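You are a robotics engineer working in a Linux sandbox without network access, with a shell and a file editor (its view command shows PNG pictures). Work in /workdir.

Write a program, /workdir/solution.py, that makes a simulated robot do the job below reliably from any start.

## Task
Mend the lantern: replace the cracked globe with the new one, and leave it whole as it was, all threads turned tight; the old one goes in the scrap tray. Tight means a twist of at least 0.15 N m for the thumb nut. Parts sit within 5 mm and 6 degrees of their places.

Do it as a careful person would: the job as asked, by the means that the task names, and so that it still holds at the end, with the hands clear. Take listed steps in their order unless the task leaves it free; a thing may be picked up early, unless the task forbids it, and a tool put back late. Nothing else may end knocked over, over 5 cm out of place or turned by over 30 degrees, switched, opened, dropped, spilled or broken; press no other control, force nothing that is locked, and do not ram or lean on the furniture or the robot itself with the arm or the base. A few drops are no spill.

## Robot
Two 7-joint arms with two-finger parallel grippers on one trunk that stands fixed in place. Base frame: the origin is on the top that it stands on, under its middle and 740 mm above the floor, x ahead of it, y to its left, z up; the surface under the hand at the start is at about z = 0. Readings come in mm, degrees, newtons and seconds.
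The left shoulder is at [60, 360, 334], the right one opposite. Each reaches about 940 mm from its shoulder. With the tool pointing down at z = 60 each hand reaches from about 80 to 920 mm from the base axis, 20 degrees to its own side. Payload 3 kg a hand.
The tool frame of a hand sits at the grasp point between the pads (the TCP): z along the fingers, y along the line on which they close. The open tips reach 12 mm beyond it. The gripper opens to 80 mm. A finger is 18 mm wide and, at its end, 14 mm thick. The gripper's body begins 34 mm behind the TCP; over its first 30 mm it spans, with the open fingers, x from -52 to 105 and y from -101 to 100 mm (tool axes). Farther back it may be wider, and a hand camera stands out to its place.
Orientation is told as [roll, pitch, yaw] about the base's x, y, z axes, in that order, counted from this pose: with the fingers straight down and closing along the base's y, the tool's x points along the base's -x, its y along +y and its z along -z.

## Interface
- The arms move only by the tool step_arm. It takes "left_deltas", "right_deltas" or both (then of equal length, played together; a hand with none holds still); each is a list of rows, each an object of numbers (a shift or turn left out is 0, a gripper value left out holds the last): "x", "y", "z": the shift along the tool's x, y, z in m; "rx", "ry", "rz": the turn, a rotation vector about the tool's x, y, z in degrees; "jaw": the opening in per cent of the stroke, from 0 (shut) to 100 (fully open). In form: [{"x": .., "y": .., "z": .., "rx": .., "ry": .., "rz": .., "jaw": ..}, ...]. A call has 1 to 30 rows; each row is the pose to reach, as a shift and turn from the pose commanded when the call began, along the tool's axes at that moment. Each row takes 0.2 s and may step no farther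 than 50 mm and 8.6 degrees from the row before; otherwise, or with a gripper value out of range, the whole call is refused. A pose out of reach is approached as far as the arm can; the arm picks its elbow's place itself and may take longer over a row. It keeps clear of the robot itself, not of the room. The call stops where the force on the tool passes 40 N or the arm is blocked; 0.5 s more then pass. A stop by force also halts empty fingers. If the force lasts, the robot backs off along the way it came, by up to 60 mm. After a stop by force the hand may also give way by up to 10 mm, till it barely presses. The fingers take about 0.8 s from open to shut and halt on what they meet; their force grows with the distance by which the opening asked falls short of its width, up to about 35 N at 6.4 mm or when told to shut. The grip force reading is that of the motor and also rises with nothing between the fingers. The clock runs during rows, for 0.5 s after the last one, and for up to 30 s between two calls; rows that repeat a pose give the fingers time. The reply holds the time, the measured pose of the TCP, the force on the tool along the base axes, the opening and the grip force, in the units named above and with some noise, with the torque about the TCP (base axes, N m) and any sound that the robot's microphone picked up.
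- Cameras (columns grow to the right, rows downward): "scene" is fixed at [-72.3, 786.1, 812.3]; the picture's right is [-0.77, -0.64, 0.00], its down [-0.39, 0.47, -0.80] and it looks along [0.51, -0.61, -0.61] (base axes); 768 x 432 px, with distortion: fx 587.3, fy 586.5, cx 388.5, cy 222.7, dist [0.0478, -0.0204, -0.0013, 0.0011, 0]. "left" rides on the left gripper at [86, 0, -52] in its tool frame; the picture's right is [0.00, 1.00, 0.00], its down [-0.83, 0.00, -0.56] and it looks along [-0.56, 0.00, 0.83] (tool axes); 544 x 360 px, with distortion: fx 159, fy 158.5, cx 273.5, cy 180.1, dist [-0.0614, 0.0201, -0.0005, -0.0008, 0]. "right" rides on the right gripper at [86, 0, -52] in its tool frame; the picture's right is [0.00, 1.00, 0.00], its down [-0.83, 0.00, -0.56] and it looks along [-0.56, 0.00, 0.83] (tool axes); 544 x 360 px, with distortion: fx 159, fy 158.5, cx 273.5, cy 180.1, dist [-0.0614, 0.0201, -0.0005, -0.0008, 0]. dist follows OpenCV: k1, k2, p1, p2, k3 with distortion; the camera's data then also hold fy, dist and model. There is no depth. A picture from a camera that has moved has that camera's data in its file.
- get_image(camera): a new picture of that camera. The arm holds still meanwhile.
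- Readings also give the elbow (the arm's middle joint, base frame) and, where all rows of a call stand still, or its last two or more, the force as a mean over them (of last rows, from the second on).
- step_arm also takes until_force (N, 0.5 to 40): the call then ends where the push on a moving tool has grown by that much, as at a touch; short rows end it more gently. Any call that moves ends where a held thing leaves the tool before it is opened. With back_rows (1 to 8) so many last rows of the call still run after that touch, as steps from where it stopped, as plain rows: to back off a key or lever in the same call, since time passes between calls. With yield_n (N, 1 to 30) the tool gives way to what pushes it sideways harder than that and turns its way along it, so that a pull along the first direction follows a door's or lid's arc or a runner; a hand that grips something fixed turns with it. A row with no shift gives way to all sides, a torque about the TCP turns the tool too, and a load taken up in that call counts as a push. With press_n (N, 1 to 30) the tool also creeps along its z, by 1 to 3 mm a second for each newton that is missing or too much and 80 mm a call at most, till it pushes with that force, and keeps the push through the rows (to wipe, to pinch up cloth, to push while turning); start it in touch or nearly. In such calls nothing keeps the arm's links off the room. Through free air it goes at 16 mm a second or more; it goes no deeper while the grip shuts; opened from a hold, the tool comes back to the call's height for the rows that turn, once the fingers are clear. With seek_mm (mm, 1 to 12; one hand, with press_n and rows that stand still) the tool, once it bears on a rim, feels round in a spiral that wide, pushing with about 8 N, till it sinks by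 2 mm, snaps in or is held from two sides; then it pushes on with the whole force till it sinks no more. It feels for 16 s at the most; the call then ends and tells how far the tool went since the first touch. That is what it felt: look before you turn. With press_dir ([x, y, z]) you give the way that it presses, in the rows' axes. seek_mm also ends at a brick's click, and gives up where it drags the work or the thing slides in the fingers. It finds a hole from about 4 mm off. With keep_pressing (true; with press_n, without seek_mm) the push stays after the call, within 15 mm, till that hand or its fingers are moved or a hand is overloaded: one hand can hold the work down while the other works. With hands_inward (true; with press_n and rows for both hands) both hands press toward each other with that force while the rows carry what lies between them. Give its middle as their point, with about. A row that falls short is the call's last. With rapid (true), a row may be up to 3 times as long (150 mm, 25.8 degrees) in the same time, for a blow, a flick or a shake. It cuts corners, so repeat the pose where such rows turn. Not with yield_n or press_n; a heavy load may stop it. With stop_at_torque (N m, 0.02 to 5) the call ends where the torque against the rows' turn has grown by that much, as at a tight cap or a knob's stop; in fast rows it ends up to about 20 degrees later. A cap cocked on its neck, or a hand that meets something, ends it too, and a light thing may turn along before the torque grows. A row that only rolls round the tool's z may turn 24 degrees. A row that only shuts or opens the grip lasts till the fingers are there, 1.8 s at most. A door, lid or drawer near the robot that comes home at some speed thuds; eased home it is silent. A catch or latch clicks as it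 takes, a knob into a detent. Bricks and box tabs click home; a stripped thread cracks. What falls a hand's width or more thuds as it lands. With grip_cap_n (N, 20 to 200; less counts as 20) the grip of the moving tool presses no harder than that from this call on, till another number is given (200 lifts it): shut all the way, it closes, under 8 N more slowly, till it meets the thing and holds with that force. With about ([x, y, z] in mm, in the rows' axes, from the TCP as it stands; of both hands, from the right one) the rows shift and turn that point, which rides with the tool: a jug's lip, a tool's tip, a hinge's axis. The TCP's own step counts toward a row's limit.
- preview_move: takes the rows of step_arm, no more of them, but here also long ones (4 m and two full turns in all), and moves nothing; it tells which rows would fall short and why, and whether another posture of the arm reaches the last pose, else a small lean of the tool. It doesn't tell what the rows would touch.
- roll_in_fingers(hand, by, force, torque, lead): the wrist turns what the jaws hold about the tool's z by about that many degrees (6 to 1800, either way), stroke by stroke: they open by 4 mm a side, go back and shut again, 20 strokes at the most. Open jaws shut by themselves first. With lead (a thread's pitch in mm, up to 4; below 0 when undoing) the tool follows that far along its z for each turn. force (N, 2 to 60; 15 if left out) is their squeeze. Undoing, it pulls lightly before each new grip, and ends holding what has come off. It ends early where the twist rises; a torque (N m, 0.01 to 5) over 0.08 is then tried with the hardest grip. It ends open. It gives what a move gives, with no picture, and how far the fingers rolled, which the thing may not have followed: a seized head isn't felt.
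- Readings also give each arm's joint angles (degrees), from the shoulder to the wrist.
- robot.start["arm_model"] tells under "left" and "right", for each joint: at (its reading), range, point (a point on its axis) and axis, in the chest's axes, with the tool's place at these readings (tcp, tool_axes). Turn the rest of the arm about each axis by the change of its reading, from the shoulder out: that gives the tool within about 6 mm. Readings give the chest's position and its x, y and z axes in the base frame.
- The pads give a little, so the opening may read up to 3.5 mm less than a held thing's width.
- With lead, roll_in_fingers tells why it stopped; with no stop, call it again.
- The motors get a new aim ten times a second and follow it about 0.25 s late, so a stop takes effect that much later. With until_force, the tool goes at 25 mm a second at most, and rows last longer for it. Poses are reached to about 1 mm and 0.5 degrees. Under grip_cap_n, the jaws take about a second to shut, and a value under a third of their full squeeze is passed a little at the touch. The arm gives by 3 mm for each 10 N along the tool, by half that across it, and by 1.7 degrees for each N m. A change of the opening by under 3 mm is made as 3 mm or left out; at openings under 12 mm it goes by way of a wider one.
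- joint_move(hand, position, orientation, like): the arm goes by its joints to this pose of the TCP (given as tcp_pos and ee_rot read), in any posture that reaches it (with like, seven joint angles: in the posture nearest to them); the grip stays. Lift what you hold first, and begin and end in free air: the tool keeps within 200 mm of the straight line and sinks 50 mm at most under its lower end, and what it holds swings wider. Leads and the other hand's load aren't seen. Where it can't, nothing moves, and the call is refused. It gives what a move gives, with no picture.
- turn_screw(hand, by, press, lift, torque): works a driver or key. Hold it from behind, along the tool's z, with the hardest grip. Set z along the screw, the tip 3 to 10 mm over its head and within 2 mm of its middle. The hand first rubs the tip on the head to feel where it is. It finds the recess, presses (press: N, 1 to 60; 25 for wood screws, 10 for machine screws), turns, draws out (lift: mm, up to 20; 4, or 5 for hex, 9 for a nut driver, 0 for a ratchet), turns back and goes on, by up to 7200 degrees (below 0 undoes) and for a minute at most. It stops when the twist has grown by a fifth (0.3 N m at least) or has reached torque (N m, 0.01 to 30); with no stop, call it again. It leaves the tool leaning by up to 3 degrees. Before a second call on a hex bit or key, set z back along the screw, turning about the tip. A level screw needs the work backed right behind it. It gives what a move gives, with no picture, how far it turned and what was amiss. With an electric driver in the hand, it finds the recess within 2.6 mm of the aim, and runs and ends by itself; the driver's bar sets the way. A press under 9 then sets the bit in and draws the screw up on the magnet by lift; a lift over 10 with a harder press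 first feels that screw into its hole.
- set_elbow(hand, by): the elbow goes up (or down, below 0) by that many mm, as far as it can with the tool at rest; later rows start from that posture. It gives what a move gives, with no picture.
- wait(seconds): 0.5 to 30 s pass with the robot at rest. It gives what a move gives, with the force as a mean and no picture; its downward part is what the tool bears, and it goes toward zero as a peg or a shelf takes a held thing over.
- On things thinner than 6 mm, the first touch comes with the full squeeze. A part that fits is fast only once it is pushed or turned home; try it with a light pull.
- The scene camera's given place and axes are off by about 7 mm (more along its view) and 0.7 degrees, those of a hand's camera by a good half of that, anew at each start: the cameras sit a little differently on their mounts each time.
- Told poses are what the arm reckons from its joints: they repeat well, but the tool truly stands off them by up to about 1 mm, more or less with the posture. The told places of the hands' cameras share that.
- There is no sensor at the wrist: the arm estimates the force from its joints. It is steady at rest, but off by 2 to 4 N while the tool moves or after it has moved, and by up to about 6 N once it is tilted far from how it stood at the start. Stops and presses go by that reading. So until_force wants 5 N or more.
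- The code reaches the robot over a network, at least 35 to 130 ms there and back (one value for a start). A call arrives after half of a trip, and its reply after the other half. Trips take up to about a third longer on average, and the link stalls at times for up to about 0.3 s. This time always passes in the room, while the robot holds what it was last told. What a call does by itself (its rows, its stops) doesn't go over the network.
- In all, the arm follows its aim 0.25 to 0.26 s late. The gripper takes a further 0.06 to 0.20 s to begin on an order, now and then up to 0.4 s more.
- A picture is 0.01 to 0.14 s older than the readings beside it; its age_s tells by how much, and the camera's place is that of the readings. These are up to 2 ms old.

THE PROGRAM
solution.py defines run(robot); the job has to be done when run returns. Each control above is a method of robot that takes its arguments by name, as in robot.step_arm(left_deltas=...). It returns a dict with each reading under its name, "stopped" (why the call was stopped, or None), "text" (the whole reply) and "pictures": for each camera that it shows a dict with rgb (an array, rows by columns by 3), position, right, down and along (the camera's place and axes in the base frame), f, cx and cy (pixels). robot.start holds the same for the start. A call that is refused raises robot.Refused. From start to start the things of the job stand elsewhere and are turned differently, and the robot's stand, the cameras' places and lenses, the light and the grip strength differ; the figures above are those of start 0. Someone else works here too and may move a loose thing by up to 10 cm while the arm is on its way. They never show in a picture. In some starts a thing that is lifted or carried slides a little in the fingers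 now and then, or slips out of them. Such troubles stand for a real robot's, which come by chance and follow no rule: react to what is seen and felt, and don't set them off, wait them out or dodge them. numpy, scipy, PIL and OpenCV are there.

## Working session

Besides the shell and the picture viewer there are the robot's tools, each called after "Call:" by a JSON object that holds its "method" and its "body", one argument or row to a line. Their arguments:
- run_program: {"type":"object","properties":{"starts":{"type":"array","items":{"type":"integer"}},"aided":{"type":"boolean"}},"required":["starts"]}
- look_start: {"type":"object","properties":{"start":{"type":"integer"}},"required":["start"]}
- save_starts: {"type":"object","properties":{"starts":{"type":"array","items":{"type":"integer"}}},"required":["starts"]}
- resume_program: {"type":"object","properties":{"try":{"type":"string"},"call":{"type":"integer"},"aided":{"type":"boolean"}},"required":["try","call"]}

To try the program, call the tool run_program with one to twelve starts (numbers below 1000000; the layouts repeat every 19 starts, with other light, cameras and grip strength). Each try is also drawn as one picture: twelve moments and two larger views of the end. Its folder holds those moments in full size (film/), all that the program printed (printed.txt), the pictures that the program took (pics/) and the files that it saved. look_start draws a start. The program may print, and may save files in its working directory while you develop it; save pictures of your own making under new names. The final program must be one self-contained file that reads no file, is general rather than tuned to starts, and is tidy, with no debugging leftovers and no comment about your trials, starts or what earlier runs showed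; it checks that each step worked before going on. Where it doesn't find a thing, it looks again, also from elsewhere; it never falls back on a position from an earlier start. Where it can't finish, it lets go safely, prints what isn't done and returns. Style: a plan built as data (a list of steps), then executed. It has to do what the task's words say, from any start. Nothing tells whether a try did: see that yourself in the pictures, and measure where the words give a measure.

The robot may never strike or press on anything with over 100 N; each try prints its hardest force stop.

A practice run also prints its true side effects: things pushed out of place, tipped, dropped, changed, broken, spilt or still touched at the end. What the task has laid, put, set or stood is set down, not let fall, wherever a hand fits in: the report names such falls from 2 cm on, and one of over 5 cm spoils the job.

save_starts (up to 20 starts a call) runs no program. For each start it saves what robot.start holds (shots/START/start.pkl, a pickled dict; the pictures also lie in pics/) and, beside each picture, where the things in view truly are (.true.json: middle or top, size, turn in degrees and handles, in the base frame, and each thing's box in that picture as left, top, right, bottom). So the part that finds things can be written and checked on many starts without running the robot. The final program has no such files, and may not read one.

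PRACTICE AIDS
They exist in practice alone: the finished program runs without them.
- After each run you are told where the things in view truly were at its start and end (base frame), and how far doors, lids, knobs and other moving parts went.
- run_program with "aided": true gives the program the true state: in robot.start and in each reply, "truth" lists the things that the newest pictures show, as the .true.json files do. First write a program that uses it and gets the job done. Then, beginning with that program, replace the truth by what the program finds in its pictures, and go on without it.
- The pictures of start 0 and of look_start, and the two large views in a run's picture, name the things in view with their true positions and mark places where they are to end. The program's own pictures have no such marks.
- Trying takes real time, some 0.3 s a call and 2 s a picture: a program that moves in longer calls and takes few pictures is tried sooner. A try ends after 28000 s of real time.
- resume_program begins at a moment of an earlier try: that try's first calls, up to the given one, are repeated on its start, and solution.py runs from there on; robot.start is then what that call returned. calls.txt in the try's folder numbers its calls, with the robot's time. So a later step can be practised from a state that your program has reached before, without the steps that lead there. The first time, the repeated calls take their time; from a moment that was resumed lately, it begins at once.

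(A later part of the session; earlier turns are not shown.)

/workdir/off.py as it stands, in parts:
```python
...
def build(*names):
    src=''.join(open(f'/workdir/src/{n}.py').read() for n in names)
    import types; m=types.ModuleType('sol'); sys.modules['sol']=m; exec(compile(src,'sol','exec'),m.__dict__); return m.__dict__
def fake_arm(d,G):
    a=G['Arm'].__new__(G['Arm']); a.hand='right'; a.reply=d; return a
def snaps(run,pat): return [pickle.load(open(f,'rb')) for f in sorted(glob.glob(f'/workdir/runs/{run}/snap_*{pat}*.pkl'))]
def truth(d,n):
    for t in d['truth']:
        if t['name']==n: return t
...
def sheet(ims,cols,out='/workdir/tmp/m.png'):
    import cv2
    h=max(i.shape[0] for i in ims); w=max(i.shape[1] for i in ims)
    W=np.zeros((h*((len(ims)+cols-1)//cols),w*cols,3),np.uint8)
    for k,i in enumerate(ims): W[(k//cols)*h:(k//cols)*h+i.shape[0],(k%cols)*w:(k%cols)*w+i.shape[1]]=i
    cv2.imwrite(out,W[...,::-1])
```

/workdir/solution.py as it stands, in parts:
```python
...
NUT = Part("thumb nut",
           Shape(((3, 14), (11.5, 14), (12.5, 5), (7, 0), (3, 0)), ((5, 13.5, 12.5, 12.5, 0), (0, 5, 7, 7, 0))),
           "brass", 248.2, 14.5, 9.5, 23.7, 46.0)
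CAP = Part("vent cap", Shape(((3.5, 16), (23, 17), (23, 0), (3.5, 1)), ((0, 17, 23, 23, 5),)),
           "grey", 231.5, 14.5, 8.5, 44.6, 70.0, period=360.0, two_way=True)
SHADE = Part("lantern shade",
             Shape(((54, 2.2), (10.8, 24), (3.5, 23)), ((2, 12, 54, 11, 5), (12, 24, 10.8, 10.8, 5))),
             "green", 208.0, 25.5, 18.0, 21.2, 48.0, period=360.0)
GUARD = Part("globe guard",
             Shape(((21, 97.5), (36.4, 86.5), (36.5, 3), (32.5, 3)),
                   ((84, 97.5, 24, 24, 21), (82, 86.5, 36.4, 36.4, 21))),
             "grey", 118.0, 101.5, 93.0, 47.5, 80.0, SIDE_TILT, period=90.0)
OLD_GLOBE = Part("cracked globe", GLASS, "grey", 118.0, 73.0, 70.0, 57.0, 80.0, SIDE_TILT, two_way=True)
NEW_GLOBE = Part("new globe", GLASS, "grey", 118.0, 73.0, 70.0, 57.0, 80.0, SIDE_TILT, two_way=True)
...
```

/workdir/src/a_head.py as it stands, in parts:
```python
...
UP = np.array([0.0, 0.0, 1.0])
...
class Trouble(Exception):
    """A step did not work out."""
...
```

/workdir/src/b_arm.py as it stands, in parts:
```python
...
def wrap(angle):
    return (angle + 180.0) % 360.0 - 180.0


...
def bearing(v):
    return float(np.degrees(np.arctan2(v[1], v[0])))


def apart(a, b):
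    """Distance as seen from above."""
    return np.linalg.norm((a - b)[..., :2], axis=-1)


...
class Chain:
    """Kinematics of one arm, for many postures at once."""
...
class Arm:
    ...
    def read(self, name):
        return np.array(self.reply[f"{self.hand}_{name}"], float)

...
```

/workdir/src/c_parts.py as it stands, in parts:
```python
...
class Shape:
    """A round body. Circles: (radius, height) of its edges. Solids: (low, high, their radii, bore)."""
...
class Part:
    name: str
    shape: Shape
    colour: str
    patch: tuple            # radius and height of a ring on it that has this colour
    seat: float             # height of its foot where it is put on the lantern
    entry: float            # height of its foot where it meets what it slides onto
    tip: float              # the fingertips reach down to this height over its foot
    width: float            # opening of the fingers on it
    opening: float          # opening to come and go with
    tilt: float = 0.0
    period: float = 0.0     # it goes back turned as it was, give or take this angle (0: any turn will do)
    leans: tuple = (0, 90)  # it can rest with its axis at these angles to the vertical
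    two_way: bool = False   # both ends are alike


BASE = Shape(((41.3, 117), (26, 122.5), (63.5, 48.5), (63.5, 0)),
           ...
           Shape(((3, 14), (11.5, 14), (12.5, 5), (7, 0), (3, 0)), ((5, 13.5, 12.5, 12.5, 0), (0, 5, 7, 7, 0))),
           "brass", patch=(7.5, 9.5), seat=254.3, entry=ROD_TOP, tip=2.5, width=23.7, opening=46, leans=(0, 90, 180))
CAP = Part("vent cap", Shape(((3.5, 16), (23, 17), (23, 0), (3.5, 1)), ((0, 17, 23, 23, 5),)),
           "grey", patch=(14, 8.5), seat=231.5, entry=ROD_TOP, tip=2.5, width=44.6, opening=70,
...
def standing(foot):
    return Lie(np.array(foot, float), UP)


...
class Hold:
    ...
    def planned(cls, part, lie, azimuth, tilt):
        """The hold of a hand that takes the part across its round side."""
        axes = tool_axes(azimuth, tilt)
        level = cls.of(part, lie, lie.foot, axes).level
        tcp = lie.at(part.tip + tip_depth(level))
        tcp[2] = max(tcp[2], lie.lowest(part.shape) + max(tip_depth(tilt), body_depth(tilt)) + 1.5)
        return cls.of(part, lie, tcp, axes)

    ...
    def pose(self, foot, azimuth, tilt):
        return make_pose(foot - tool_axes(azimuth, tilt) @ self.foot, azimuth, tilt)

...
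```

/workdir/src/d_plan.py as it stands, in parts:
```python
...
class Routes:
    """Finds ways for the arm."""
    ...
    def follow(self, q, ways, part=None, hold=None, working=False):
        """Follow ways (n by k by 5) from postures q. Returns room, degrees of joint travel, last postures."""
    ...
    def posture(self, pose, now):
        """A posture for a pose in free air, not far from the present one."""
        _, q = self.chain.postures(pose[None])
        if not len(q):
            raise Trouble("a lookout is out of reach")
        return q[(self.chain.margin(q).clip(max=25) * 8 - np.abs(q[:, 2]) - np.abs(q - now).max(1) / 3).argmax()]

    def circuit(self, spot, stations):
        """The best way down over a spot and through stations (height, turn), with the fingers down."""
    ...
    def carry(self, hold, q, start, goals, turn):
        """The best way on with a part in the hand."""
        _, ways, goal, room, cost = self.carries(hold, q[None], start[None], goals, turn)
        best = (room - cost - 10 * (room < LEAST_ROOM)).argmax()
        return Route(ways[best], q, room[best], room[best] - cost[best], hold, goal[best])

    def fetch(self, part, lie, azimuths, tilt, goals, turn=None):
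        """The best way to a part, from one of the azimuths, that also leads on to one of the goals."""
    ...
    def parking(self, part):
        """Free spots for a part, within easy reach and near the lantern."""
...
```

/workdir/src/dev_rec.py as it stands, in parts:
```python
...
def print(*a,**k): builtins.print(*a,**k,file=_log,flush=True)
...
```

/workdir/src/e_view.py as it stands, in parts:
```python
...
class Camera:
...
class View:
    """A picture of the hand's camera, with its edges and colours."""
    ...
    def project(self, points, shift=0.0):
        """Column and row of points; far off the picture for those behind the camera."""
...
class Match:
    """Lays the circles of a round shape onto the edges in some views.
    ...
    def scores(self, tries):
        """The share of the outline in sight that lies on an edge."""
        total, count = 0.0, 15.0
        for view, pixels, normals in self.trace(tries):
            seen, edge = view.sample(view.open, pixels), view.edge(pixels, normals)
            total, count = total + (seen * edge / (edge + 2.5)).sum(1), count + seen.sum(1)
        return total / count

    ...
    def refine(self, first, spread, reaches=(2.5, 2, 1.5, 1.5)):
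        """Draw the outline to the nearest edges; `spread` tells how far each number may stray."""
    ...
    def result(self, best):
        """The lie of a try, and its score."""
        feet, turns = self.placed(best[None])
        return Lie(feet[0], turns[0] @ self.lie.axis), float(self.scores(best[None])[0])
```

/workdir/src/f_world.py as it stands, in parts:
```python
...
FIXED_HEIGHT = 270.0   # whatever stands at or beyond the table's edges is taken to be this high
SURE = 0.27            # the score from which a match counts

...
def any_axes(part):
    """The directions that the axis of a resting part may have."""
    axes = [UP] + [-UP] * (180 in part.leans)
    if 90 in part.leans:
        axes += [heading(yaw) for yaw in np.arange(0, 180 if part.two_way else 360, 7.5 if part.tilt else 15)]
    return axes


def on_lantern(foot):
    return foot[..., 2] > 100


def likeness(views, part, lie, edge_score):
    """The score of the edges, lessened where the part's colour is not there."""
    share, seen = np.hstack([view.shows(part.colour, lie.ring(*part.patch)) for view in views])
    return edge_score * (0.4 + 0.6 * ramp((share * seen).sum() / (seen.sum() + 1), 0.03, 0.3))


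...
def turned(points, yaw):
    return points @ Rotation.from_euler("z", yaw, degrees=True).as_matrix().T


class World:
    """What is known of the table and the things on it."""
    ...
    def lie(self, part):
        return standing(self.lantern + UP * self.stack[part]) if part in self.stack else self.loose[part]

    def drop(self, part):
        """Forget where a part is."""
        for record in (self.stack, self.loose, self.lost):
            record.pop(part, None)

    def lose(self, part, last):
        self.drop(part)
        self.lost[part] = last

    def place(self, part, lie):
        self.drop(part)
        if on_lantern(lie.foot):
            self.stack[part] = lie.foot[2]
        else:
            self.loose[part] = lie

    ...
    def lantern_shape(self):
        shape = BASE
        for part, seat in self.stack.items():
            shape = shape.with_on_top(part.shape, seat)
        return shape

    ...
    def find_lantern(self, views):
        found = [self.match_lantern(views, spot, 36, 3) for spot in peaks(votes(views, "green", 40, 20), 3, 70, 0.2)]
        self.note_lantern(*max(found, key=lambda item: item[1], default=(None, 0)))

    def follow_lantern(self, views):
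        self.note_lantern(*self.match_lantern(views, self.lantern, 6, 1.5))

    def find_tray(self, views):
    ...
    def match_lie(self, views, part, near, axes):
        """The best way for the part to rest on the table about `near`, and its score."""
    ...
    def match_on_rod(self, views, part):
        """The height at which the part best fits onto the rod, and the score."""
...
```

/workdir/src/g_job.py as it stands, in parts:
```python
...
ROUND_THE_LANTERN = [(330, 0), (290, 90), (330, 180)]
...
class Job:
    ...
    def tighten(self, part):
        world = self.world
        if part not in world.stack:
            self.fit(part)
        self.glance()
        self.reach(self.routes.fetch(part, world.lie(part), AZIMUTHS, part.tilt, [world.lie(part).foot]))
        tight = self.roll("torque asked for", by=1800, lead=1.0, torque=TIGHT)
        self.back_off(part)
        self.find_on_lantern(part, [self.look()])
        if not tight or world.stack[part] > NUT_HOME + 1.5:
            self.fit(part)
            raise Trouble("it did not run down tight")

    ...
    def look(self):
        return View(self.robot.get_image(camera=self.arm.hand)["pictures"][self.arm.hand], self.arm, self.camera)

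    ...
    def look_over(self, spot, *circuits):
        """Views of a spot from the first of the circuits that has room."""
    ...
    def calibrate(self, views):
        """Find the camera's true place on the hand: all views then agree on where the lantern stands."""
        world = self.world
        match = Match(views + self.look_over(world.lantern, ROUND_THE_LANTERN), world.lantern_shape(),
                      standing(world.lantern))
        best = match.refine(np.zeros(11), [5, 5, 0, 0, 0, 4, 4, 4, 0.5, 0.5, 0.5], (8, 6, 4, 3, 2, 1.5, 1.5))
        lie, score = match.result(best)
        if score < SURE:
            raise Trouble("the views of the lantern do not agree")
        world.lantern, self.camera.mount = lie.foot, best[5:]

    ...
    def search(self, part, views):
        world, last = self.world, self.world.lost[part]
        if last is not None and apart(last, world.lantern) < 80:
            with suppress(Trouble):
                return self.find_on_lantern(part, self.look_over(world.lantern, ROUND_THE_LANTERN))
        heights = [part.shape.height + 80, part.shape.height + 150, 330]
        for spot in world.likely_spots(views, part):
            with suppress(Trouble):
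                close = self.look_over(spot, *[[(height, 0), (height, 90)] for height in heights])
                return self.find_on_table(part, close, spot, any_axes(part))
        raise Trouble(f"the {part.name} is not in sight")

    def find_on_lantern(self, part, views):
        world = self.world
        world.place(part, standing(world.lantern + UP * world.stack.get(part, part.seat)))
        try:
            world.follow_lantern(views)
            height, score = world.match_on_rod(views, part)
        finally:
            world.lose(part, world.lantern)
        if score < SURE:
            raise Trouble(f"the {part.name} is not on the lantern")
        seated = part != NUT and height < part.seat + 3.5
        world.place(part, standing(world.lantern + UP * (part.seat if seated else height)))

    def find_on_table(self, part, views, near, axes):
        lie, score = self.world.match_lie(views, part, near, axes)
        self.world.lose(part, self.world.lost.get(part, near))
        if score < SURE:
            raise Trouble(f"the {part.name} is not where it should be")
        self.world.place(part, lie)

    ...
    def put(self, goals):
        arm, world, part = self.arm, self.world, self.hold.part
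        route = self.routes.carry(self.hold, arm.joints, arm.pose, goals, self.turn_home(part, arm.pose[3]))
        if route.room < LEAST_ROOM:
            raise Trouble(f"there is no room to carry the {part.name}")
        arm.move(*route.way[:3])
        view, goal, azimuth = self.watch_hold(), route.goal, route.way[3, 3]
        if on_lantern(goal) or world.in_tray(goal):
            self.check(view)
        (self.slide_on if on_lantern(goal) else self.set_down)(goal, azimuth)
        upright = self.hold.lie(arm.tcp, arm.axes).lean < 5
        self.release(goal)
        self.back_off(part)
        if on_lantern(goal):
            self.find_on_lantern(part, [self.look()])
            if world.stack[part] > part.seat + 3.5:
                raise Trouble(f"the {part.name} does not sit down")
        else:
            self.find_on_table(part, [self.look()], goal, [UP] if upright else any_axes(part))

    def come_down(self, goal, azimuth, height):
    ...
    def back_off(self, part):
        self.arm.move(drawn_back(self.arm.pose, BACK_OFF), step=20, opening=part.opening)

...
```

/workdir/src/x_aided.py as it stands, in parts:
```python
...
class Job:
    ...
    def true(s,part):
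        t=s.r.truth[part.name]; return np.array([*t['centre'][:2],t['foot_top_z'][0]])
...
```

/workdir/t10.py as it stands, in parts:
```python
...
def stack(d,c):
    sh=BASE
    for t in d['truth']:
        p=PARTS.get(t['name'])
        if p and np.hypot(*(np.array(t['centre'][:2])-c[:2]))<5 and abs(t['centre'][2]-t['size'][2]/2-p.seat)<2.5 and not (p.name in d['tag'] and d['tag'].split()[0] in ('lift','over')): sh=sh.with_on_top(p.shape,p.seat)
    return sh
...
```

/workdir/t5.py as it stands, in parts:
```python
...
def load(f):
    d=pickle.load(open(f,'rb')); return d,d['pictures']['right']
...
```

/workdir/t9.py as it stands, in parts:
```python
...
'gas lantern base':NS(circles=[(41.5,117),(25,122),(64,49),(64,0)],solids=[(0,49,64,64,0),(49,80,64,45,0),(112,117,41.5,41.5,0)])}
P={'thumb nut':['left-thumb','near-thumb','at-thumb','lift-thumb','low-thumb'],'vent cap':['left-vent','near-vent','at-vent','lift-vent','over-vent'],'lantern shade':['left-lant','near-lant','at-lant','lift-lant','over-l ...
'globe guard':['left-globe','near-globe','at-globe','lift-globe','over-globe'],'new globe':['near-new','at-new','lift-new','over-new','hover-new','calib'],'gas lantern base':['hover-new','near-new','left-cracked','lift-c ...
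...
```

```bash
cd /workdir; cat t10.py | head -30; cat > t18.py <<'E'
from off import *
import cv2,time
G=build('a_head','b_arm','c_parts','e_view','f_world','d_plan','g_job'); globals().update({k:v for k,v in G.items() if not k.startswith('__')})
for run in [f'010_start{k}' for k in range(101,113)]:
    ds=snaps(run,'survey')+snaps(run,'calib'); cam=Camera(np.zeros(6)); w=World(); T={t['name']:t for d in ds for t in d['truth']}
    if len(ds)<6: continue
    vs=[View(d['pictures']['right'],fake_arm(d,G),cam) for d in ds]
    w.find_lantern(vs[:3]); m=Match(vs,w.lantern_shape(),standing(w.lantern)); sp=[5,5,0,0,0,4,4,4,.5,.5,.5]
    print(run,(w.lantern-T['thumb nut']['centre'])[:2])
    for re in ((8,6,4,3,2,1.5,1.5),(12,10,8,8,6,6,4,4,3,3,2,1.5,1.5),(6,6,6,6,4,4,4,3,3,2,1.5,1.5)):
        b=m.refine(np.zeros(11),sp,re); lie,sc=m.result(b); print('    ',(lie.foot-T['thumb nut']['centre'])[:2],b[5:],round(sc,3))
E
python3 t18.py
```

```text
from off import *
G=build('a_head','b_arm','c_parts','e_view'); G['HAND_ROW']=296; globals().update({k:v for k,v in G.items() if not k.startswith('__')})
PARTS={p.name:p for p in (NUT,CAP,SHADE,GUARD,OLD_GLOBE,NEW_GLOBE)}
def stack(d,c):
    sh=BASE
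    for t in d['truth']:
        p=PARTS.get(t['name'])
        if p and np.hypot(*(np.array(t['centre'][:2])-c[:2]))<5 and abs(t['centre'][2]-t['size'][2]/2-p.seat)<2.5 and not (p.name in d['tag'] and d['tag'].split()[0] in ('lift','over')): sh=sh.with_on_top(p.shape,p.seat)
    return sh
for s in (101,106,107,110):
    A=snaps(f'010_start{s}','')
    ds=A[:6]; c=np.array([*truth(ds[3],'thumb nut')['centre'][:2],0.])
    views=[View(d['pictures']['right'],fake_arm(d,G),np.zeros(6)) for d in ds]
    m=Match(views,stack(ds[3],c),standing(c)); x=m.refine(np.zeros(11),[5,5,0,0,0,4,4,4,.5,.5,.5],(8,6,4,3,2,1.5,1.5)); mount=x[5:]; c=c+x[:3]
    print(s,x[:2],mount,m.result(x)[1]); out=[]
    for d in A[3:]:
        a=fake_arm(d,G)
        if np.hypot(*(a.tcp-c)[:2])>80 or d['tag'].split()[0] not in('near','left','calib','down','over'): continue
        v=View(d['pictures']['right'],a,mount); k=d['tag'].split()[0]
        if k=='down':
            p=PARTS[d['tag'][5:]]; m=Match([v],p.shape,standing(c+UP*(a.tcp[2]-p.grip))); x=m.refine(np.zeros(11),[2,2,2,2,2]); 
            out.append(f"{d['tag'][:12]:12s} az{a.pose[3]:5.0f} {x[:5]} {m.result(x)[1]:.2f}")
        else:
            if k=='over':
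                p=PARTS[d['tag'][5:]]
                if not p.tilt:
                    ang=np.linspace(0,6.3,24)[:,None]; v.hide(np.vstack([a.tcp+UP*(h-p.grip)+(r+2)*np.hstack([np.cos(ang),np.sin(ang),0*ang]) for r,h in p.shape.circles]))
            m=Match([v],stack(d,c),standing(c)); x=m.refine(np.zeros(11),[2,2]); out.append(f"{d['tag'][:12]:12s} az{a.pose[3]:5.0f} {x[:2]} {m.result(x)[1]:.2f}")
    if s in (101,106):
        h=(len(out)+1)//2
010_start101 [-1.09 -2.85]
     [-1.05 -0.41] [ 0.89 -0.6  -4.11 -0.26 -0.09 -0.04] 0.61
     [-1.06 -0.42] [ 0.91 -0.59 -4.11 -0.25 -0.1  -0.04] 0.61
     [-1.07 -0.41] [ 0.92 -0.6  -4.12 -0.26 -0.1  -0.04] 0.61
010_start102 [-1.01  5.88]
     [-0.23 -2.03] [-0.86  0.39  7.31  0.09 -0.3  -0.1 ] 0.61
     [-0.23 -2.03] [-0.86  0.4   7.33  0.09 -0.3  -0.1 ] 0.61
     [-0.24 -2.02] [-0.85  0.41  7.33  0.1  -0.3  -0.11] 0.61
010_start103 [-6.19 -6.87]
     [-1.28 -0.73] [ 1.93  3.01 -2.25 -0.22  0.17  0.04] 0.611
     [-1.26 -0.73] [ 1.92  3.02 -2.26 -0.22  0.17  0.05] 0.611
     [-1.26 -0.72] [ 1.92  3.02 -2.26 -0.22  0.17  0.05] 0.611
010_start104 [-2.46 -7.59]
     [-0.58 -1.26] [ 4.6   2.59 -2.15  0.23 -0.09  0.23] 0.657
     [-0.57 -1.27] [ 4.6   2.61 -2.14  0.23 -0.09  0.24] 0.657
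     [-0.58 -1.27] [ 4.6   2.61 -2.13  0.23 -0.09  0.24] 0.657
010_start105 [ 2.53 -1.41]
     [ 1.4  -1.94] [ 0.4  -0.7  -2.13 -0.25 -0.18 -0.29] 0.611
     [ 1.4  -1.94] [ 0.4  -0.7  -2.13 -0.26 -0.18 -0.28] 0.612
     [ 1.4  -1.94] [ 0.39 -0.7  -2.12 -0.25 -0.18 -0.29] 0.612
010_start106 [-2.9 -7.5]
     [-1.27 -2.28] [ 0.26  3.35 -6.99  0.35  0.01 -0.04] 0.579
     [0.09 1.22] [ 4.56  2.79 -8.91  0.22 -0.2   0.03] 0.647
     [0.09 1.22] [ 4.56  2.8  -8.92  0.22 -0.2   0.03] 0.647
010_start107 [ 2.74 -2.01]
     [ 1.49 -0.25] [ 4.91 -2.75  0.61 -0.14 -0.23  0.25] 0.634
     [ 1.49 -0.25] [ 4.91 -2.74  0.6  -0.14 -0.24  0.25] 0.634
     [ 1.49 -0.25] [ 4.9  -2.75  0.61 -0.14 -0.23  0.25] 0.633
010_start110 [-2.72  5.55]
     [-0.5  -0.78] [-4.12 -1.02  5.18 -0.27  0.18 -0.09] 0.625
     [-0.49 -0.79] [-4.12 -1.01  5.17 -0.27  0.18 -0.1 ] 0.625
     [-0.5  -0.79] [-4.11 -1.    5.16 -0.26  0.17 -0.09] 0.625
010_start111 [-3.38  1.68]
     [-1.2   0.24] [-2.99 -0.26  3.08 -0.28  0.46  0.43] 0.64
     [-1.19  0.24] [-2.99 -0.25  3.08 -0.28  0.46  0.43] 0.64
     [-1.19  0.24] [-2.99 -0.26  3.09 -0.28  0.46  0.43] 0.64
010_start112 [2.24 3.36]
     [ 0.23 -1.01] [ 1.3  -1.1  -0.45 -0.07 -0.42 -0.48] 0.642
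     [ 0.23 -1.01] [ 1.31 -1.11 -0.46 -0.07 -0.42 -0.48] 0.642
     [ 0.24 -1.01] [ 1.3  -1.1  -0.45 -0.07 -0.42 -0.48] 0.643
```

```bash
cd /workdir; python3 - <<'E'
s=open('src/g_job.py').read()
s=s.replace('''        best = match.refine(np.zeros(11), [5, 5, 0, 0, 0, 4, 4, 4, 0.5, 0.5, 0.5], (8, 6, 4, 3, 2, 1.5, 1.5))
''','''        spread, reaches = [5, 5, 0, 0, 0, 4, 4, 6, 0.5, 0.5, 0.5], (12, 10, 8, 8, 6, 6, 4, 4, 3, 3, 2, 1.5, 1.5)
        tries = np.array([match.refine(depth * np.eye(11)[7], spread, reaches) for depth in (-5, 0, 5)])
        best = tries[match.scores(tries).argmax()]
''')
a=s.index("    def find_on_lantern"); b=s.index("    def find_on_table")
s=s[:a]+'''    def find_on_lantern(self, part, views, expected, within=3.5):
        """Find a part on the rod. Returns whether it sits at the expected height."""
        world = self.world
        world.place(part, standing(world.lantern + UP * expected))
        try:
            world.follow_lantern(views)
            height, score = world.match_on_rod(views, part)
        finally:
            world.lose(part, world.lantern)
        if score < SURE:
            raise Trouble(f"the {part.name} is not on the lantern")
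        there = abs(height - expected) < within
        world.place(part, standing(world.lantern + UP * (expected if there else height)))
        return there

'''+s[b:]
s=s.replace('''        self.back_off(part)
        self.find_on_lantern(part, [self.look()])
        if not tight or world.stack[part] > NUT_HOME + 1.5:
''','''        self.back_off(part)
        views = self.look_over(world.lantern, ROUND_THE_LANTERN)
        if not (self.find_on_lantern(part, views, NUT_HOME, within=1.5) and tight):
''')
s=s.replace("return self.find_on_lantern(part, self.look_over(world.lantern, ROUND_THE_LANTERN))","return self.find_on_lantern(part, self.look_over(world.lantern, ROUND_THE_LANTERN), part.seat)")
s=s.replace('''            self.find_on_lantern(part, [self.look()])
        else:
            self.find_on_table(part, [self.look()], planned''','''            self.find_on_lantern(part, [self.look()], planned.foot[2])
        else:
            self.find_on_table(part, [self.look()], planned''')
s=s.replace('''        if on_lantern(goal):
            self.find_on_lantern(part, [self.look()])
            if world.stack[part] > part.seat + 3.5:
                raise Trouble(f"the {part.name} does not sit down")
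        else:
            self.find_on_table(part, [self.look()], goal, [UP] if upright else any_axes(part))
''','''        if not on_lantern(goal):
            self.find_on_table(part, [self.look()], goal, [UP] if upright else any_axes(part))
        elif not self.find_on_lantern(part, [self.look()], part.seat, within=4.2):
            raise Trouble(f"the {part.name} does not sit down")
''')
open('src/g_job.py','w').write(s)
s=open('src/f_world.py').read()
s=s.replace("SURE = 0.27 ","SURE = 0.33 ")
open('src/f_world.py','w').write(s)
E
ls runs/011_start102 runs/012_start105 | grep snap; cat > t19.py <<'E'
from off import *
import cv2,time,json
G=build('a_head','b_arm','c_parts','e_view','f_world','d_plan','g_job'); globals().update({k:v for k,v in G.items() if not k.startswith('__')})
for run,base,part in (('011_start102','010_start102',CAP),('012_start105','010_start105',NUT)):
    ds=snaps(base,'survey')+snaps(base,'calib'); cam=Camera(np.zeros(6)); w=World()
    V=lambda d: View(d['pictures']['right'],fake_arm(d,G),cam)
    vs=[V(d) for d in ds]; w.find_lantern(vs[:3]); m=Match(vs,w.lantern_shape(),standing(w.lantern)); b=m.refine(np.zeros(11),[5,5,0,0,0,4,4,6,.5,.5,.5],(12,10,8,8,6,6,4,4,3,3,2,1.5,1.5)); w.lantern=m.result(b)[0].foot; cam.mount=b[5:]; w.find_tray(vs[:3])
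    ds=snaps(run,''); T={t['name']:t for d in ds for t in d['truth']}; t=T[part.name]; print(t)
    for d in ds:
        v=V(d); t0=time.time(); lie,sc=w.match_lie([v],part,np.array([*t['centre'][:2],0.])+[6,-5,0],any_axes(part)); print(d['tag'],fake_arm(d,G).pose,lie.at(part.shape.height/2),lie.axis,round(sc,2),'UP',round(w.match_lie([v],part,np.array([*t['centre'][:2],0.]),[UP])[1],2),round(time.time()-t0,1))
E
python3 t19.py
```

```text
snap_000_a.pkl
snap_001_look.pkl
snap_002_look.pkl
snap_003_look.pkl
snap_004_look.pkl
snap_005_look.pkl
snap_006_look.pkl
snap_000_a.pkl
snap_001_look.pkl
snap_002_look.pkl
snap_003_look.pkl
snap_004_look.pkl
snap_005_look.pkl
snap_006_look.pkl
{'name': 'vent cap', 'centre': [298.0, -26.0, 22.0], 'size': [46.0, 44.0, 17.0], 'yaw': -56.0, 'tilt': 90, 'foot_top_z': [-7.0, 51.0]}
a [ 400.5   -99.5   429.5  -179.87   20.  ] [302.28 -23.58   8.5 ] [0. 0. 1.] 0.46 UP 0.45 0.2
look [298.6 -25.  152.1 179.6  -0.2] [296.41 -27.81  22.99] [0.84 0.55 0.  ] 0.37 UP 0.27 0.2
look [ 297.9  -25.9  125.1 -179.8    0. ] [293.11 -27.23  23.  ] [0.74 0.67 0.  ] 0.33 UP 0.27 0.2
look [298.  -26.2 125.  120.    0.1] [295.98 -25.79  23.  ] [0.84 0.54 0.  ] 0.47 UP 0.29 0.2
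look [ 297.9  -25.9  125.6 -119.5   -0. ] [299.73 -26.54  23.  ] [-0.95  0.32  0.  ] 0.41 UP 0.28 0.2
look [282.5 -17.3 124.2 149.5 -15.3] [296.49 -26.11  23.  ] [0.75 0.66 0.  ] 0.48 UP 0.25 0.2
look [ 332.3    -6.1   125.2  -149.35   30.1 ] [299.44 -30.32  23.  ] [0.83 0.55 0.  ] 0.52 UP 0.36 0.1
{'name': 'thumb nut', 'centre': [449.0, -189.0, 7.0], 'size': [25.0, 25.0, 14.0], 'yaw': -54.0, 'tilt': 180, 'foot_top_z': [0.0, 14.0]}
a [400.   -99.8  429.8  179.73  19.9 ] [ 447.62 -191.54    7.  ] [ 0.  0. -1.] 0.5 UP 0.49 0.3
look [ 449.7 -188.6  136.6 -179.9    0.2] [ 447.21 -191.29    7.  ] [0. 0. 1.] 0.56 UP 0.56 0.2
look [ 449.5 -189.2   66.7 -179.9   -0. ] [ 446.78 -191.28    7.  ] [0. 0. 1.] 0.58 UP 0.58 0.2
look [ 449.1 -189.    97.1  120.     0.1] [ 448.35 -189.66    7.  ] [0. 0. 1.] 0.57 UP 0.57 0.2
look [ 449.2 -188.7   96.9 -119.8    0.2] [ 447.83 -192.56    7.  ] [0. 0. 1.] 0.57 UP 0.57 0.2
look [ 433.3  -180.     75.4   149.77  -14.6 ] [ 446.25 -189.03    6.99] [0. 0. 1.] 0.49 UP 0.49 0.2
look [ 483.7 -169.    75.9 -149.7   29.7] [ 448.84 -191.      7.  ] [0. 0. 1.] 0.62 UP 0.59 0.2
```

```bash
cd /workdir; cat > t20.py <<'E'
from off import *
import cv2,time,json
G=build('a_head','b_arm','c_parts','e_view','f_world','d_plan','g_job'); globals().update({k:v for k,v in G.items() if not k.startswith('__')})
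ims=[]
def crop(d,name,half=22,sc=6):
    cam=Camera(np.zeros(6),np.array([0.3,0.4],np.float32)); v=View(d['pictures']['right'],fake_arm(d,G),cam); t=truth(d,name); p=v.project(np.array(t['centre'])[None])[0].round().astype(int)
    im=d['pictures']['right']['rgb'][max(p[1]-half,0):p[1]+half,p[0]-half:p[0]+half]; im=cv2.resize(im,None,fx=sc,fy=sc,interpolation=cv2.INTER_CUBIC); cv2.putText(im,f"{t['tilt']} {fake_arm(d,G).pose[[2,4]].round()}",(3,14),0,0.5,(255,0,255),1); return im
for d in snaps('012_start105','look'): ims.append(crop(d,'thumb nut'))
for s in (101,106,107,110,102,103): ims.append(crop(snaps(f'010_start{s}','left-thumb')[0],'thumb nut'))
for d in snaps('011_start102','look'): ims.append(crop(d,'vent cap',33,4))
sheet(ims,6)
E
python3 t20.py
```

```text
(no output)
```

View /workdir/tmp/m.png

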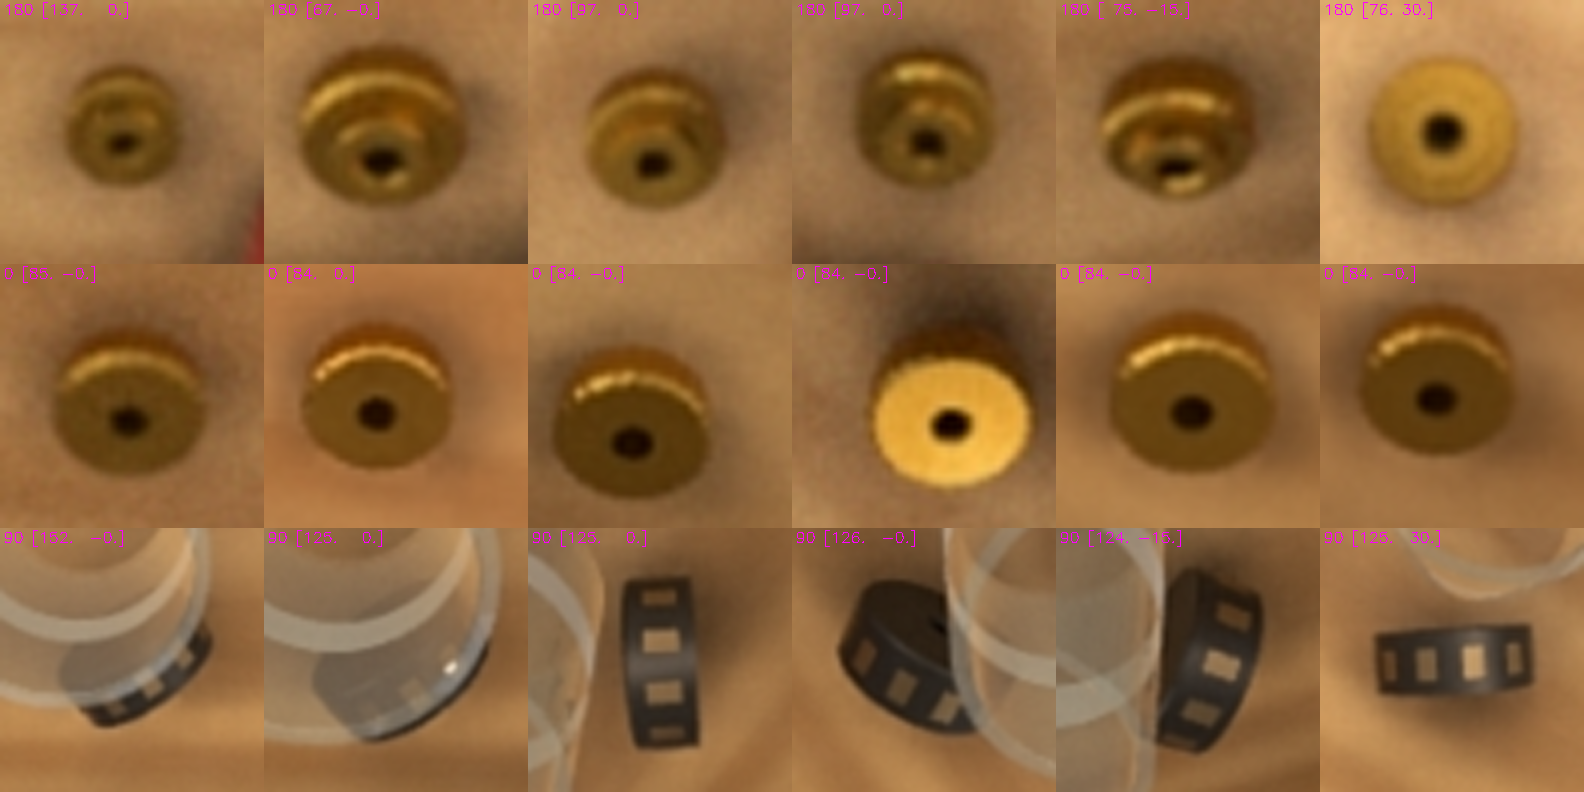

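```bash
cd /workdir; cat > t19.py <<'E'
from off import *
import cv2,time,json
G=build('a_head','b_arm','c_parts','e_view','f_world','d_plan','g_job'); globals().update({k:v for k,v in G.items() if not k.startswith('__')})
def setup(base):
    ds=snaps(base,'survey')+snaps(base,'calib'); cam=Camera(np.zeros(6)); w=World()
    V=lambda d: View(d['pictures']['right'],fake_arm(d,G),cam)
    vs=[V(d) for d in ds]; w.find_lantern(vs[:3]); m=Match(vs,w.lantern_shape(),standing(w.lantern)); b=m.refine(np.zeros(11),[5,5,0,0,0,4,4,6,.5,.5,.5],(12,10,8,8,6,6,4,4,3,3,2,1.5,1.5)); w.lantern=m.result(b)[0].foot; cam.mount=b[5:]; w.find_tray(vs[:3]); return w,V
def show(w,vs,part,c,txt):
    A=any_axes(part); out=[]
    for ax in ([UP],[-UP],[a for a in A if abs(a[2])<.5]):
        lie,sc=w.match_lie(vs,part,np.array([*c[:2],0.])+[6,-5,0],ax); out.append(f"{(lie.at(part.shape.height/2)-c)[:2]} {bearing(lie.axis):.0f} {sc:.2f}")
    print(txt,' | '.join(out))
if __name__=='__main__':
  for run,base,part in (('011_start102','010_start102',CAP),('012_start105','010_start105',NUT)):
    w,V=setup(base); ds=snaps(run,''); T={t['name']:t for d in ds for t in d['truth']}; t=T[part.name]
    for sel in ((2,3),(2,4),(3,4),(2,3,4),(1,3,4)): show(w,[V(ds[k]) for k in sel],part,np.array(t['centre']),str(sel))
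  for s in (101,106,107,110):
    w,V=setup(f'010_start{s}'); ds=[snaps(f'010_start{s}','left-thumb')[0],snaps(f'010_start{s}','near-thumb')[1]]
    show(w,[V(d) for d in ds],NUT,np.array(truth(ds[0],'thumb nut')['centre']),str([fake_arm(d,G).pose[3].round() for d in ds]))
E
python3 t19.py
```

```text
(2, 3) [-2.1   1.38] 0 0.26 | [-2.1   1.38] 0 0.26 | [-9.28 -4.89] 18 0.39
(2, 4) [ 1.67 -2.13] 0 0.26 | [ 1.67 -2.13] 0 0.26 | [-1.07 -1.71] 35 0.34
(3, 4) [2.79 0.83] 0 0.28 | [2.8  0.86] 0 0.28 | [-0.84 -1.58] 33 0.44
(2, 3, 4) [ 1.27 -1.64] 0 0.26 | [ 1.27 -1.64] 0 0.26 | [-0.86 -1.62] 34 0.40
(1, 3, 4) [ 1.35 -1.12] 0 0.25 | [ 1.35 -1.12] 0 0.25 | [-0.86 -1.69] 33 0.46
(2, 3) [-1.7  -2.09] 0 0.61 | [-0.59 -2.05] 0 0.57 | [-5.08 -1.36] -153 0.40
(2, 4) [-1.66 -2.81] 0 0.63 | [-0.8  -2.56] 0 0.57 | [-5.85 -3.17] 163 0.37
(3, 4) [-0.8  -2.27] 0 0.59 | [-0.46 -2.15] 0 0.56 | [-3.38  1.6 ] 152 0.33
(2, 3, 4) [-1.69 -2.42] 0 0.63 | [-0.61 -2.36] 0 0.59 | [-5.01 -2.33] -180 0.36
(1, 3, 4) [-1.3  -2.52] 0 0.63 | [-0.45 -2.16] 0 0.58 | [-3.49  1.79] 152 0.33
[np.float64(-168.0), np.float64(-165.0)] [-0.31 -0.15] 0 0.64 | [0.94 0.24] 0 0.48 | [-0.59  0.32] -165 0.42
[np.float64(-170.0), np.float64(-165.0)] [0.42 0.38] 0 0.68 | [1.09 0.4 ] 0 0.51 | [0.69 0.9 ] -165 0.43
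[np.float64(-154.0), np.float64(-165.0)] [ 0.95 -0.29] 0 0.68 | [3.33 0.17] 0 0.42 | [-2.94 -2.59] 45 0.44
[np.float64(45.0), np.float64(-165.0)] [-0.47 -0.33] 0 0.69 | [ 0.08 -0.25] 0 0.48 | [-5.3  -5.69] 45 0.41
```

```bash
cd /workdir; python3 - <<'E'
s=open('src/c_parts.py').read()
s=s.replace('''    two_way: bool = False   # both ends are alike
''','''    two_way: bool = False   # both ends are alike
    plain: tuple = ()       # circles on its top that show no edge, where its underside would
''')
s=s.replace('''width=23.7, opening=46, leans=(0, 90, 180))''','''width=23.7, opening=46,
           leans=(0, 90, 180), plain=((6.5, 14), (7.3, 14), (8, 14)))''')
open('src/c_parts.py','w').write(s)
s=open('src/f_world.py').read()
s=s.replace('''    """The score of the edges, lessened where the part's colour is not there."""
''','''    """The score of the edges, lessened for edges on a plain face and where the part's colour is not there."""
    if part.plain:
        edge_score -= Match(views, Shape(part.plain, part.shape.solids), lie).scores(np.zeros((1, 11)))[0] / 2
''')
s=s.replace("SURE = 0.33 ","SURE = 0.3  ")
open('src/f_world.py','w').write(s)
s=open('src/g_job.py').read()
s=s.replace("[[(height, 0), (height, 90)] for height in heights]","[[(height, 0), (height, 90), (height, 180)] for height in heights]")
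open('src/g_job.py','w').write(s)
E
python3 t19.py; cat shots/3/pics/*scene*.true.json | head -c 1200; ls shots/3 shots/3/pics
```

```text
(2, 3) [-2.1   1.38] 0 0.26 | [-2.1   1.38] 0 0.26 | [-9.28 -4.89] 18 0.39
(2, 4) [ 1.67 -2.13] 0 0.26 | [ 1.67 -2.13] 0 0.26 | [-1.07 -1.71] 35 0.34
(3, 4) [2.79 0.83] 0 0.28 | [2.8  0.86] 0 0.28 | [-0.84 -1.58] 33 0.44
(2, 3, 4) [ 1.27 -1.64] 0 0.26 | [ 1.27 -1.64] 0 0.26 | [-0.86 -1.62] 34 0.40
(1, 3, 4) [ 1.35 -1.12] 0 0.25 | [ 1.35 -1.12] 0 0.25 | [-0.86 -1.69] 33 0.46
(2, 3) [-1.7  -2.09] 0 0.44 | [-0.59 -2.05] 0 0.57 | [-4.17 -2.97] 1 0.36
(2, 4) [-1.66 -2.81] 0 0.46 | [-0.8  -2.56] 0 0.57 | [-6.42 -5.21] 0 0.35
(3, 4) [-0.8  -2.27] 0 0.42 | [-0.46 -2.15] 0 0.56 | [-1.85 -0.18] 119 0.26
(2, 3, 4) [-1.69 -2.42] 0 0.46 | [-0.61 -2.36] 0 0.59 | [-4.32 -2.84] 0 0.34
(1, 3, 4) [-1.3  -2.52] 0 0.48 | [-0.45 -2.16] 0 0.58 | [-5.12 -2.24] 17 0.30
[np.float64(-168.0), np.float64(-165.0)] [-0.31 -0.15] 0 0.57 | [0.94 0.24] 0 0.48 | [-0.59  0.32] -165 0.31
[np.float64(-170.0), np.float64(-165.0)] [0.42 0.38] 0 0.58 | [1.09 0.4 ] 0 0.51 | [-6.67  0.17] 1 0.38
[np.float64(-154.0), np.float64(-165.0)] [ 0.95 -0.29] 0 0.61 | [3.33 0.17] 0 0.42 | [-2.94 -2.59] 45 0.44
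[np.float64(45.0), np.float64(-165.0)] [-0.47 -0.33] 0 0.62 | [ 0.08 -0.25] 0 0.48 | [-2.54 -1.66] 31 0.31
{"time_s": 0.0, "things": [{"name": "gas lantern base", "centre": [372.0, 127.0, 129.0], "size": [128.0, 128.0, 258.0], "yaw": -133.0, "tilt": 0, "foot_top_z": [0.0, 259.0], "box": [378, 250, 433, 311]}, {"name": "new globe", "centre": [416.0, -21.0, 41.0], "size": [58.0, 58.0, 82.0], "yaw": 158.0, "tilt": 0, "foot_top_z": [0.0, 82.0], "box": [385, 243, 399, 270]}, {"name": "globe guard", "centre": [372.0, 127.0, 167.0], "size": [73.0, 73.0, 98.0], "yaw": -133.0, "tilt": 0, "foot_top_z": [118.0, 216.0], "box": [389, 220, 421, 258]}, {"name": "lantern shade", "centre": [372.0, 127.0, 220.0], "size": [108.0, 105.0, 24.0], "yaw": -133.0, "tilt": 0, "foot_top_z": [208.0, 232.0], "box": [382, 207, 429, 222]}, {"name": "vent cap", "centre": [372.0, 127.0, 240.0], "size": [46.0, 44.0, 17.0], "yaw": -133.0, "tilt": 0, "foot_top_z": [231.0, 248.0], "box": [395, 196, 416, 208]}, {"name": "thumb nut", "centre": [372.0, 127.0, 255.0], "size": [25.0, 25.0, 14.0], "yaw": -133.0, "tilt": 0, "foot_top_z": [248.0, 262.0], "box": [400, 190, 411, 198]}, {"name": "cracked globe", "centre": [372.0, 127.0, 159.0], "size": [58.0, 58.0, 82.0], "yaw": -133.0, "tilt": 0, "foot_top_z": [118.0, 200.0], "box":shots/3:
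pics
start.pkl

shots/3/pics:
000_left.json
000_left.png
000_left.true.json
000_right.json
000_right.png
000_right.true.json
000_scene.json
000_scene.png
000_scene.true.json
```

```bash
cd /workdir; cat > t21.py <<'E'
from off import *
import cv2,time,json
G=build('a_head','b_arm','c_parts','e_view','f_world','d_plan','g_job'); globals().update({k:v for k,v in G.items() if not k.startswith('__')})
def world(s):
    T={t['name']:t for c in ('left','right','scene') for t in json.load(open(f'shots/{s}/pics/000_{c}.true.json'))['things']}
    w=World(); w.lantern=np.array([*T['thumb nut']['centre'][:2],0.]); w.tray=np.array([*T['scrap']['top'][:2],0.]); w.tray_yaw=T['scrap']['yaw']
    w.place(NEW_GLOBE,standing([*T['new globe']['centre'][:2],0]))
    t=T['leaflet']; L=turned(CELLS-t['centre'],-t['yaw']); table=~((np.abs(L[...,0])<225)&(np.abs(L[...,1])<110))&(CELLS[...,0]>10)&(CELLS[...,0]<745)&(CELLS[...,1]>-470)
    for c,r in (((0,0,0),95),((50,-350,0),125),((50,350,0),125)): table&=apart(CELLS,np.array(c))>r
    w.free=CELL*ndimage.distance_transform_edt(np.pad(table,1))[1:-1,1:-1]; w.wall=745
    return w,Routes(Chain(pickle.load(open(f'shots/{s}/start.pkl','rb')),'right'),w)
if __name__=='__main__':
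  for s in map(int,sys.argv[1:]):
    w,R=world(s); t0=time.time(); turns=dict.fromkeys(w.stack,0.); out=[]
    c=R.circuit(w.lantern,ROUND_THE_LANTERN); c2=R.circuit(w.lie(NEW_GLOBE).foot,[(162,0),(162,90),(162,180)])
    for part,kind in [(NUT,'p'),(CAP,'p'),(SHADE,'p'),(GUARD,'p'),(OLD_GLOBE,'t'),(NEW_GLOBE,'f'),(GUARD,'f'),(SHADE,'f'),(CAP,'f'),(NUT,'f')]:
        goals=R.parking(part) if kind=='p' else [w.tray+UP*4] if kind=='t' else [w.lantern+UP*part.seat]
        lie=w.lie(part); r=R.fetch(part,lie,AZIMUTHS,part.tilt,goals,-turns[part] if part in turns else None)
        q=R.follow(r.posture[None],r.way[None],part,working=True)[2][0]; w.drop(part)
        c3=R.carry(r.hold,q,r.way[-1],goals,-turns[part] if part in turns else None); by=c3.way[3,3]-c3.way[0,3]
        if part in turns: turns[part]+=by
        w.place(part,standing(c3.goal)); out.append(f"{part.name.split()[-1]} {r.room:.2f}/{c3.room:.2f}"+(f" {c3.goal[:2].astype(int)}" if kind=='p' else f" t{wrap(turns[part]):.0f}" if part.period else ''))
    print(s,w.lantern[:2].astype(int),f'{c.room:.1f} {c2.room:.1f}',' | '.join(out),f'{time.time()-t0:.0f}s',flush=True)
E
export OMP_NUM_THREADS=1 OPENBLAS_NUM_THREADS=1; python3 t21.py 0 1 2 3 4 5 6 7 8 9 > tmp/a.txt 2>&1 & python3 t21.py 10 11 12 13 14 15 16 17 18 > tmp/b.txt 2>&1; wait; cat tmp/a.txt tmp/b.txt
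```

```text
0 [409 201] 1.0 0.7 nut 1.00/1.00 [455  20] | cap 1.00/1.00 [530  45] | shade 1.00/1.00 [575 -70] | guard 1.00/1.00 [485 -40] | globe 1.00/1.00 | globe 0.62/0.68 | guard 0.94/1.00 t0 | shade 1.00/1.00 t0 | cap 1.00/1.00 t0 | nut 1.00/1.00 19s
1 [367 207] 1.0 -0.1 nut 0.98/0.98 [500  75] | cap 1.00/1.00 [490  -5] | shade 1.00/1.00 [580 -90] | guard 1.00/1.00 [185 130] | globe 1.00/1.00 | globe 1.00/1.00 | guard 1.00/1.00 t0 | shade 1.00/1.00 t0 | cap 1.00/1.00 t0 | nut 1.00/1.00 19s
2 [295 213] 1.0 1.0 nut 0.88/0.88 [295  45] | cap 0.85/0.85 [395 -95] | shade 1.00/1.00 [ 520 -105] | guard 1.00/1.00 [195  70] | globe 1.00/1.00 | globe 1.00/1.00 | guard 0.61/1.00 t0 | shade 1.00/1.00 t0 | cap 0.85/0.90 t0 | nut 1.00/1.00 19s
3 [372 127] 1.0 -0.1 nut 0.15/0.15 [240  -5] | cap 1.00/1.00 [580 -20] | shade 1.00/1.00 [ 585 -135] | guard 0.95/0.95 [540  55] | globe 1.00/1.00 | globe 1.00/1.00 | guard 1.00/1.00 t0 | shade 1.00/1.00 t0 | cap 1.00/1.00 t0 | nut 0.51/0.68 19s
Traceback (most recent call last):
  File "/workdir/t21.py", line 14, in <module>
    w,R=world(s); t0=time.time(); turns=dict.fromkeys(w.stack,0.); out=[]
        ~~~~~^^^
  File "/workdir/t21.py", line 8, in world
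    t=T['leaflet']; L=turned(CELLS-t['centre'],-t['yaw']); table=~((np.abs(L[...,0])<225)&(np.abs(L[...,1])<110))&(CELLS[...,0]>10)&(CELLS[...,0]<745)&(CELLS[...,1]>-470)
      ~^^^^^^^^^^^
KeyError: 'leaflet'
10 [315 210] 1.0 0.6 nut 0.86/0.86 [470 105] | cap 1.00/1.00 [450  45] | shade 0.81/0.81 [420  90] | guard 1.00/1.00 [ 345 -135] | globe 1.00/1.00 | globe 0.94/1.00 | guard 1.00/1.00 t0 | shade 1.00/1.00 t0 | cap 1.00/1.00 t0 | nut 1.00/1.00 18s
11 [492 179] 1.0 -1.1 nut 1.00/1.00 [315 120] | cap 1.00/1.00 [410   0] | shade 1.00/1.00 [580 -30] | guard 1.00/1.00 [285 215] | globe 1.00/1.00 | globe 1.00/1.00 | guard 1.00/1.00 t0 | shade 1.00/1.00 t0 | cap 1.00/1.00 t0 | nut 1.00/1.00 17s
12 [220 215] 1.0 1.0 nut 1.00/1.00 [475  90] | cap 0.85/0.85 [400 135] | shade 1.00/1.00 [550   5] | guard 1.00/1.00 [345 110] | globe 0.59/0.59 | globe 1.00/1.00 | guard 1.00/1.00 t0 | shade 1.00/1.00 t0 | cap 1.00/1.00 t0 | nut 1.00/1.00 18s
13 [460 137] 1.0 0.8 nut 1.00/1.00 [275 160] | cap 1.00/1.00 [505 -55] | shade 1.00/1.00 [ 465 -170] | guard 1.00/1.00 [600 -20] | globe 1.00/1.00 | globe 1.00/1.00 | guard 1.00/1.00 t0 | shade 1.00/1.00 t0 | cap 1.00/1.00 t0 | nut 1.00/1.00 18s
14 [286 169] 1.0 1.0 nut 0.99/0.99 [355  15] | cap -0.06/-0.06 [230 -20] | shade 0.74/0.74 [500 110] | guard 1.00/1.00 [310 -40] | globe 0.48/0.48 | globe 1.00/1.00 | guard 1.00/1.00 t0 | shade 1.00/1.00 t0 | cap 0.30/0.51 t0 | nut 1.00/1.00 17s
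15 [231 177] 1.0 1.0 nut 1.00/1.00 [495  70] | cap 1.00/1.00 [520 -10] | shade 1.00/1.00 [ 580 -120] | guard 0.93/0.93 [210   0] | globe 1.00/1.00 | globe 1.00/1.00 | guard 1.00/1.00 t0 | shade 1.00/1.00 t0 | cap 1.00/1.00 t0 | nut 1.00/1.00 16s
16 [493  17] 1.0 1.0 nut 0.92/0.92 [ 450 -165] | cap 1.00/1.00 [ 555 -170] | shade 0.91/0.91 [ 485 -270] | guard 1.00/1.00 [ 620 -120] | globe 1.00/1.00 | globe 0.60/0.96 | guard 1.00/1.00 t0 | shade 0.91/0.94 t0 | cap 1.00/1.00 t0 | nut 0.92/0.97 19s
17 [206 127] 1.0 -0.2 nut 0.98/0.98 [345   0] | cap 1.00/1.00 [425   0] | shade 0.99/0.99 [ 440 -125] | guard 1.00/1.00 [530   0] | globe 1.00/1.00 | globe 0.38/0.99 | guard 1.00/1.00 t0 | shade 0.99/0.99 t0 | cap 1.00/1.00 t0 | nut 1.00/1.00 19s
18 [329 107] 1.0 -0.2 nut 1.00/1.00 [505 -55] | cap 1.00/1.00 [ 485 -135] | shade 0.62/0.62 [545  45] | guard 1.00/1.00 [ 410 -210] | globe 0.53/0.53 | globe 0.82/1.00 | guard 1.00/1.00 t0 | shade 1.00/1.00 t0 | cap 1.00/1.00 t0 | nut 1.00/1.00 16s
```

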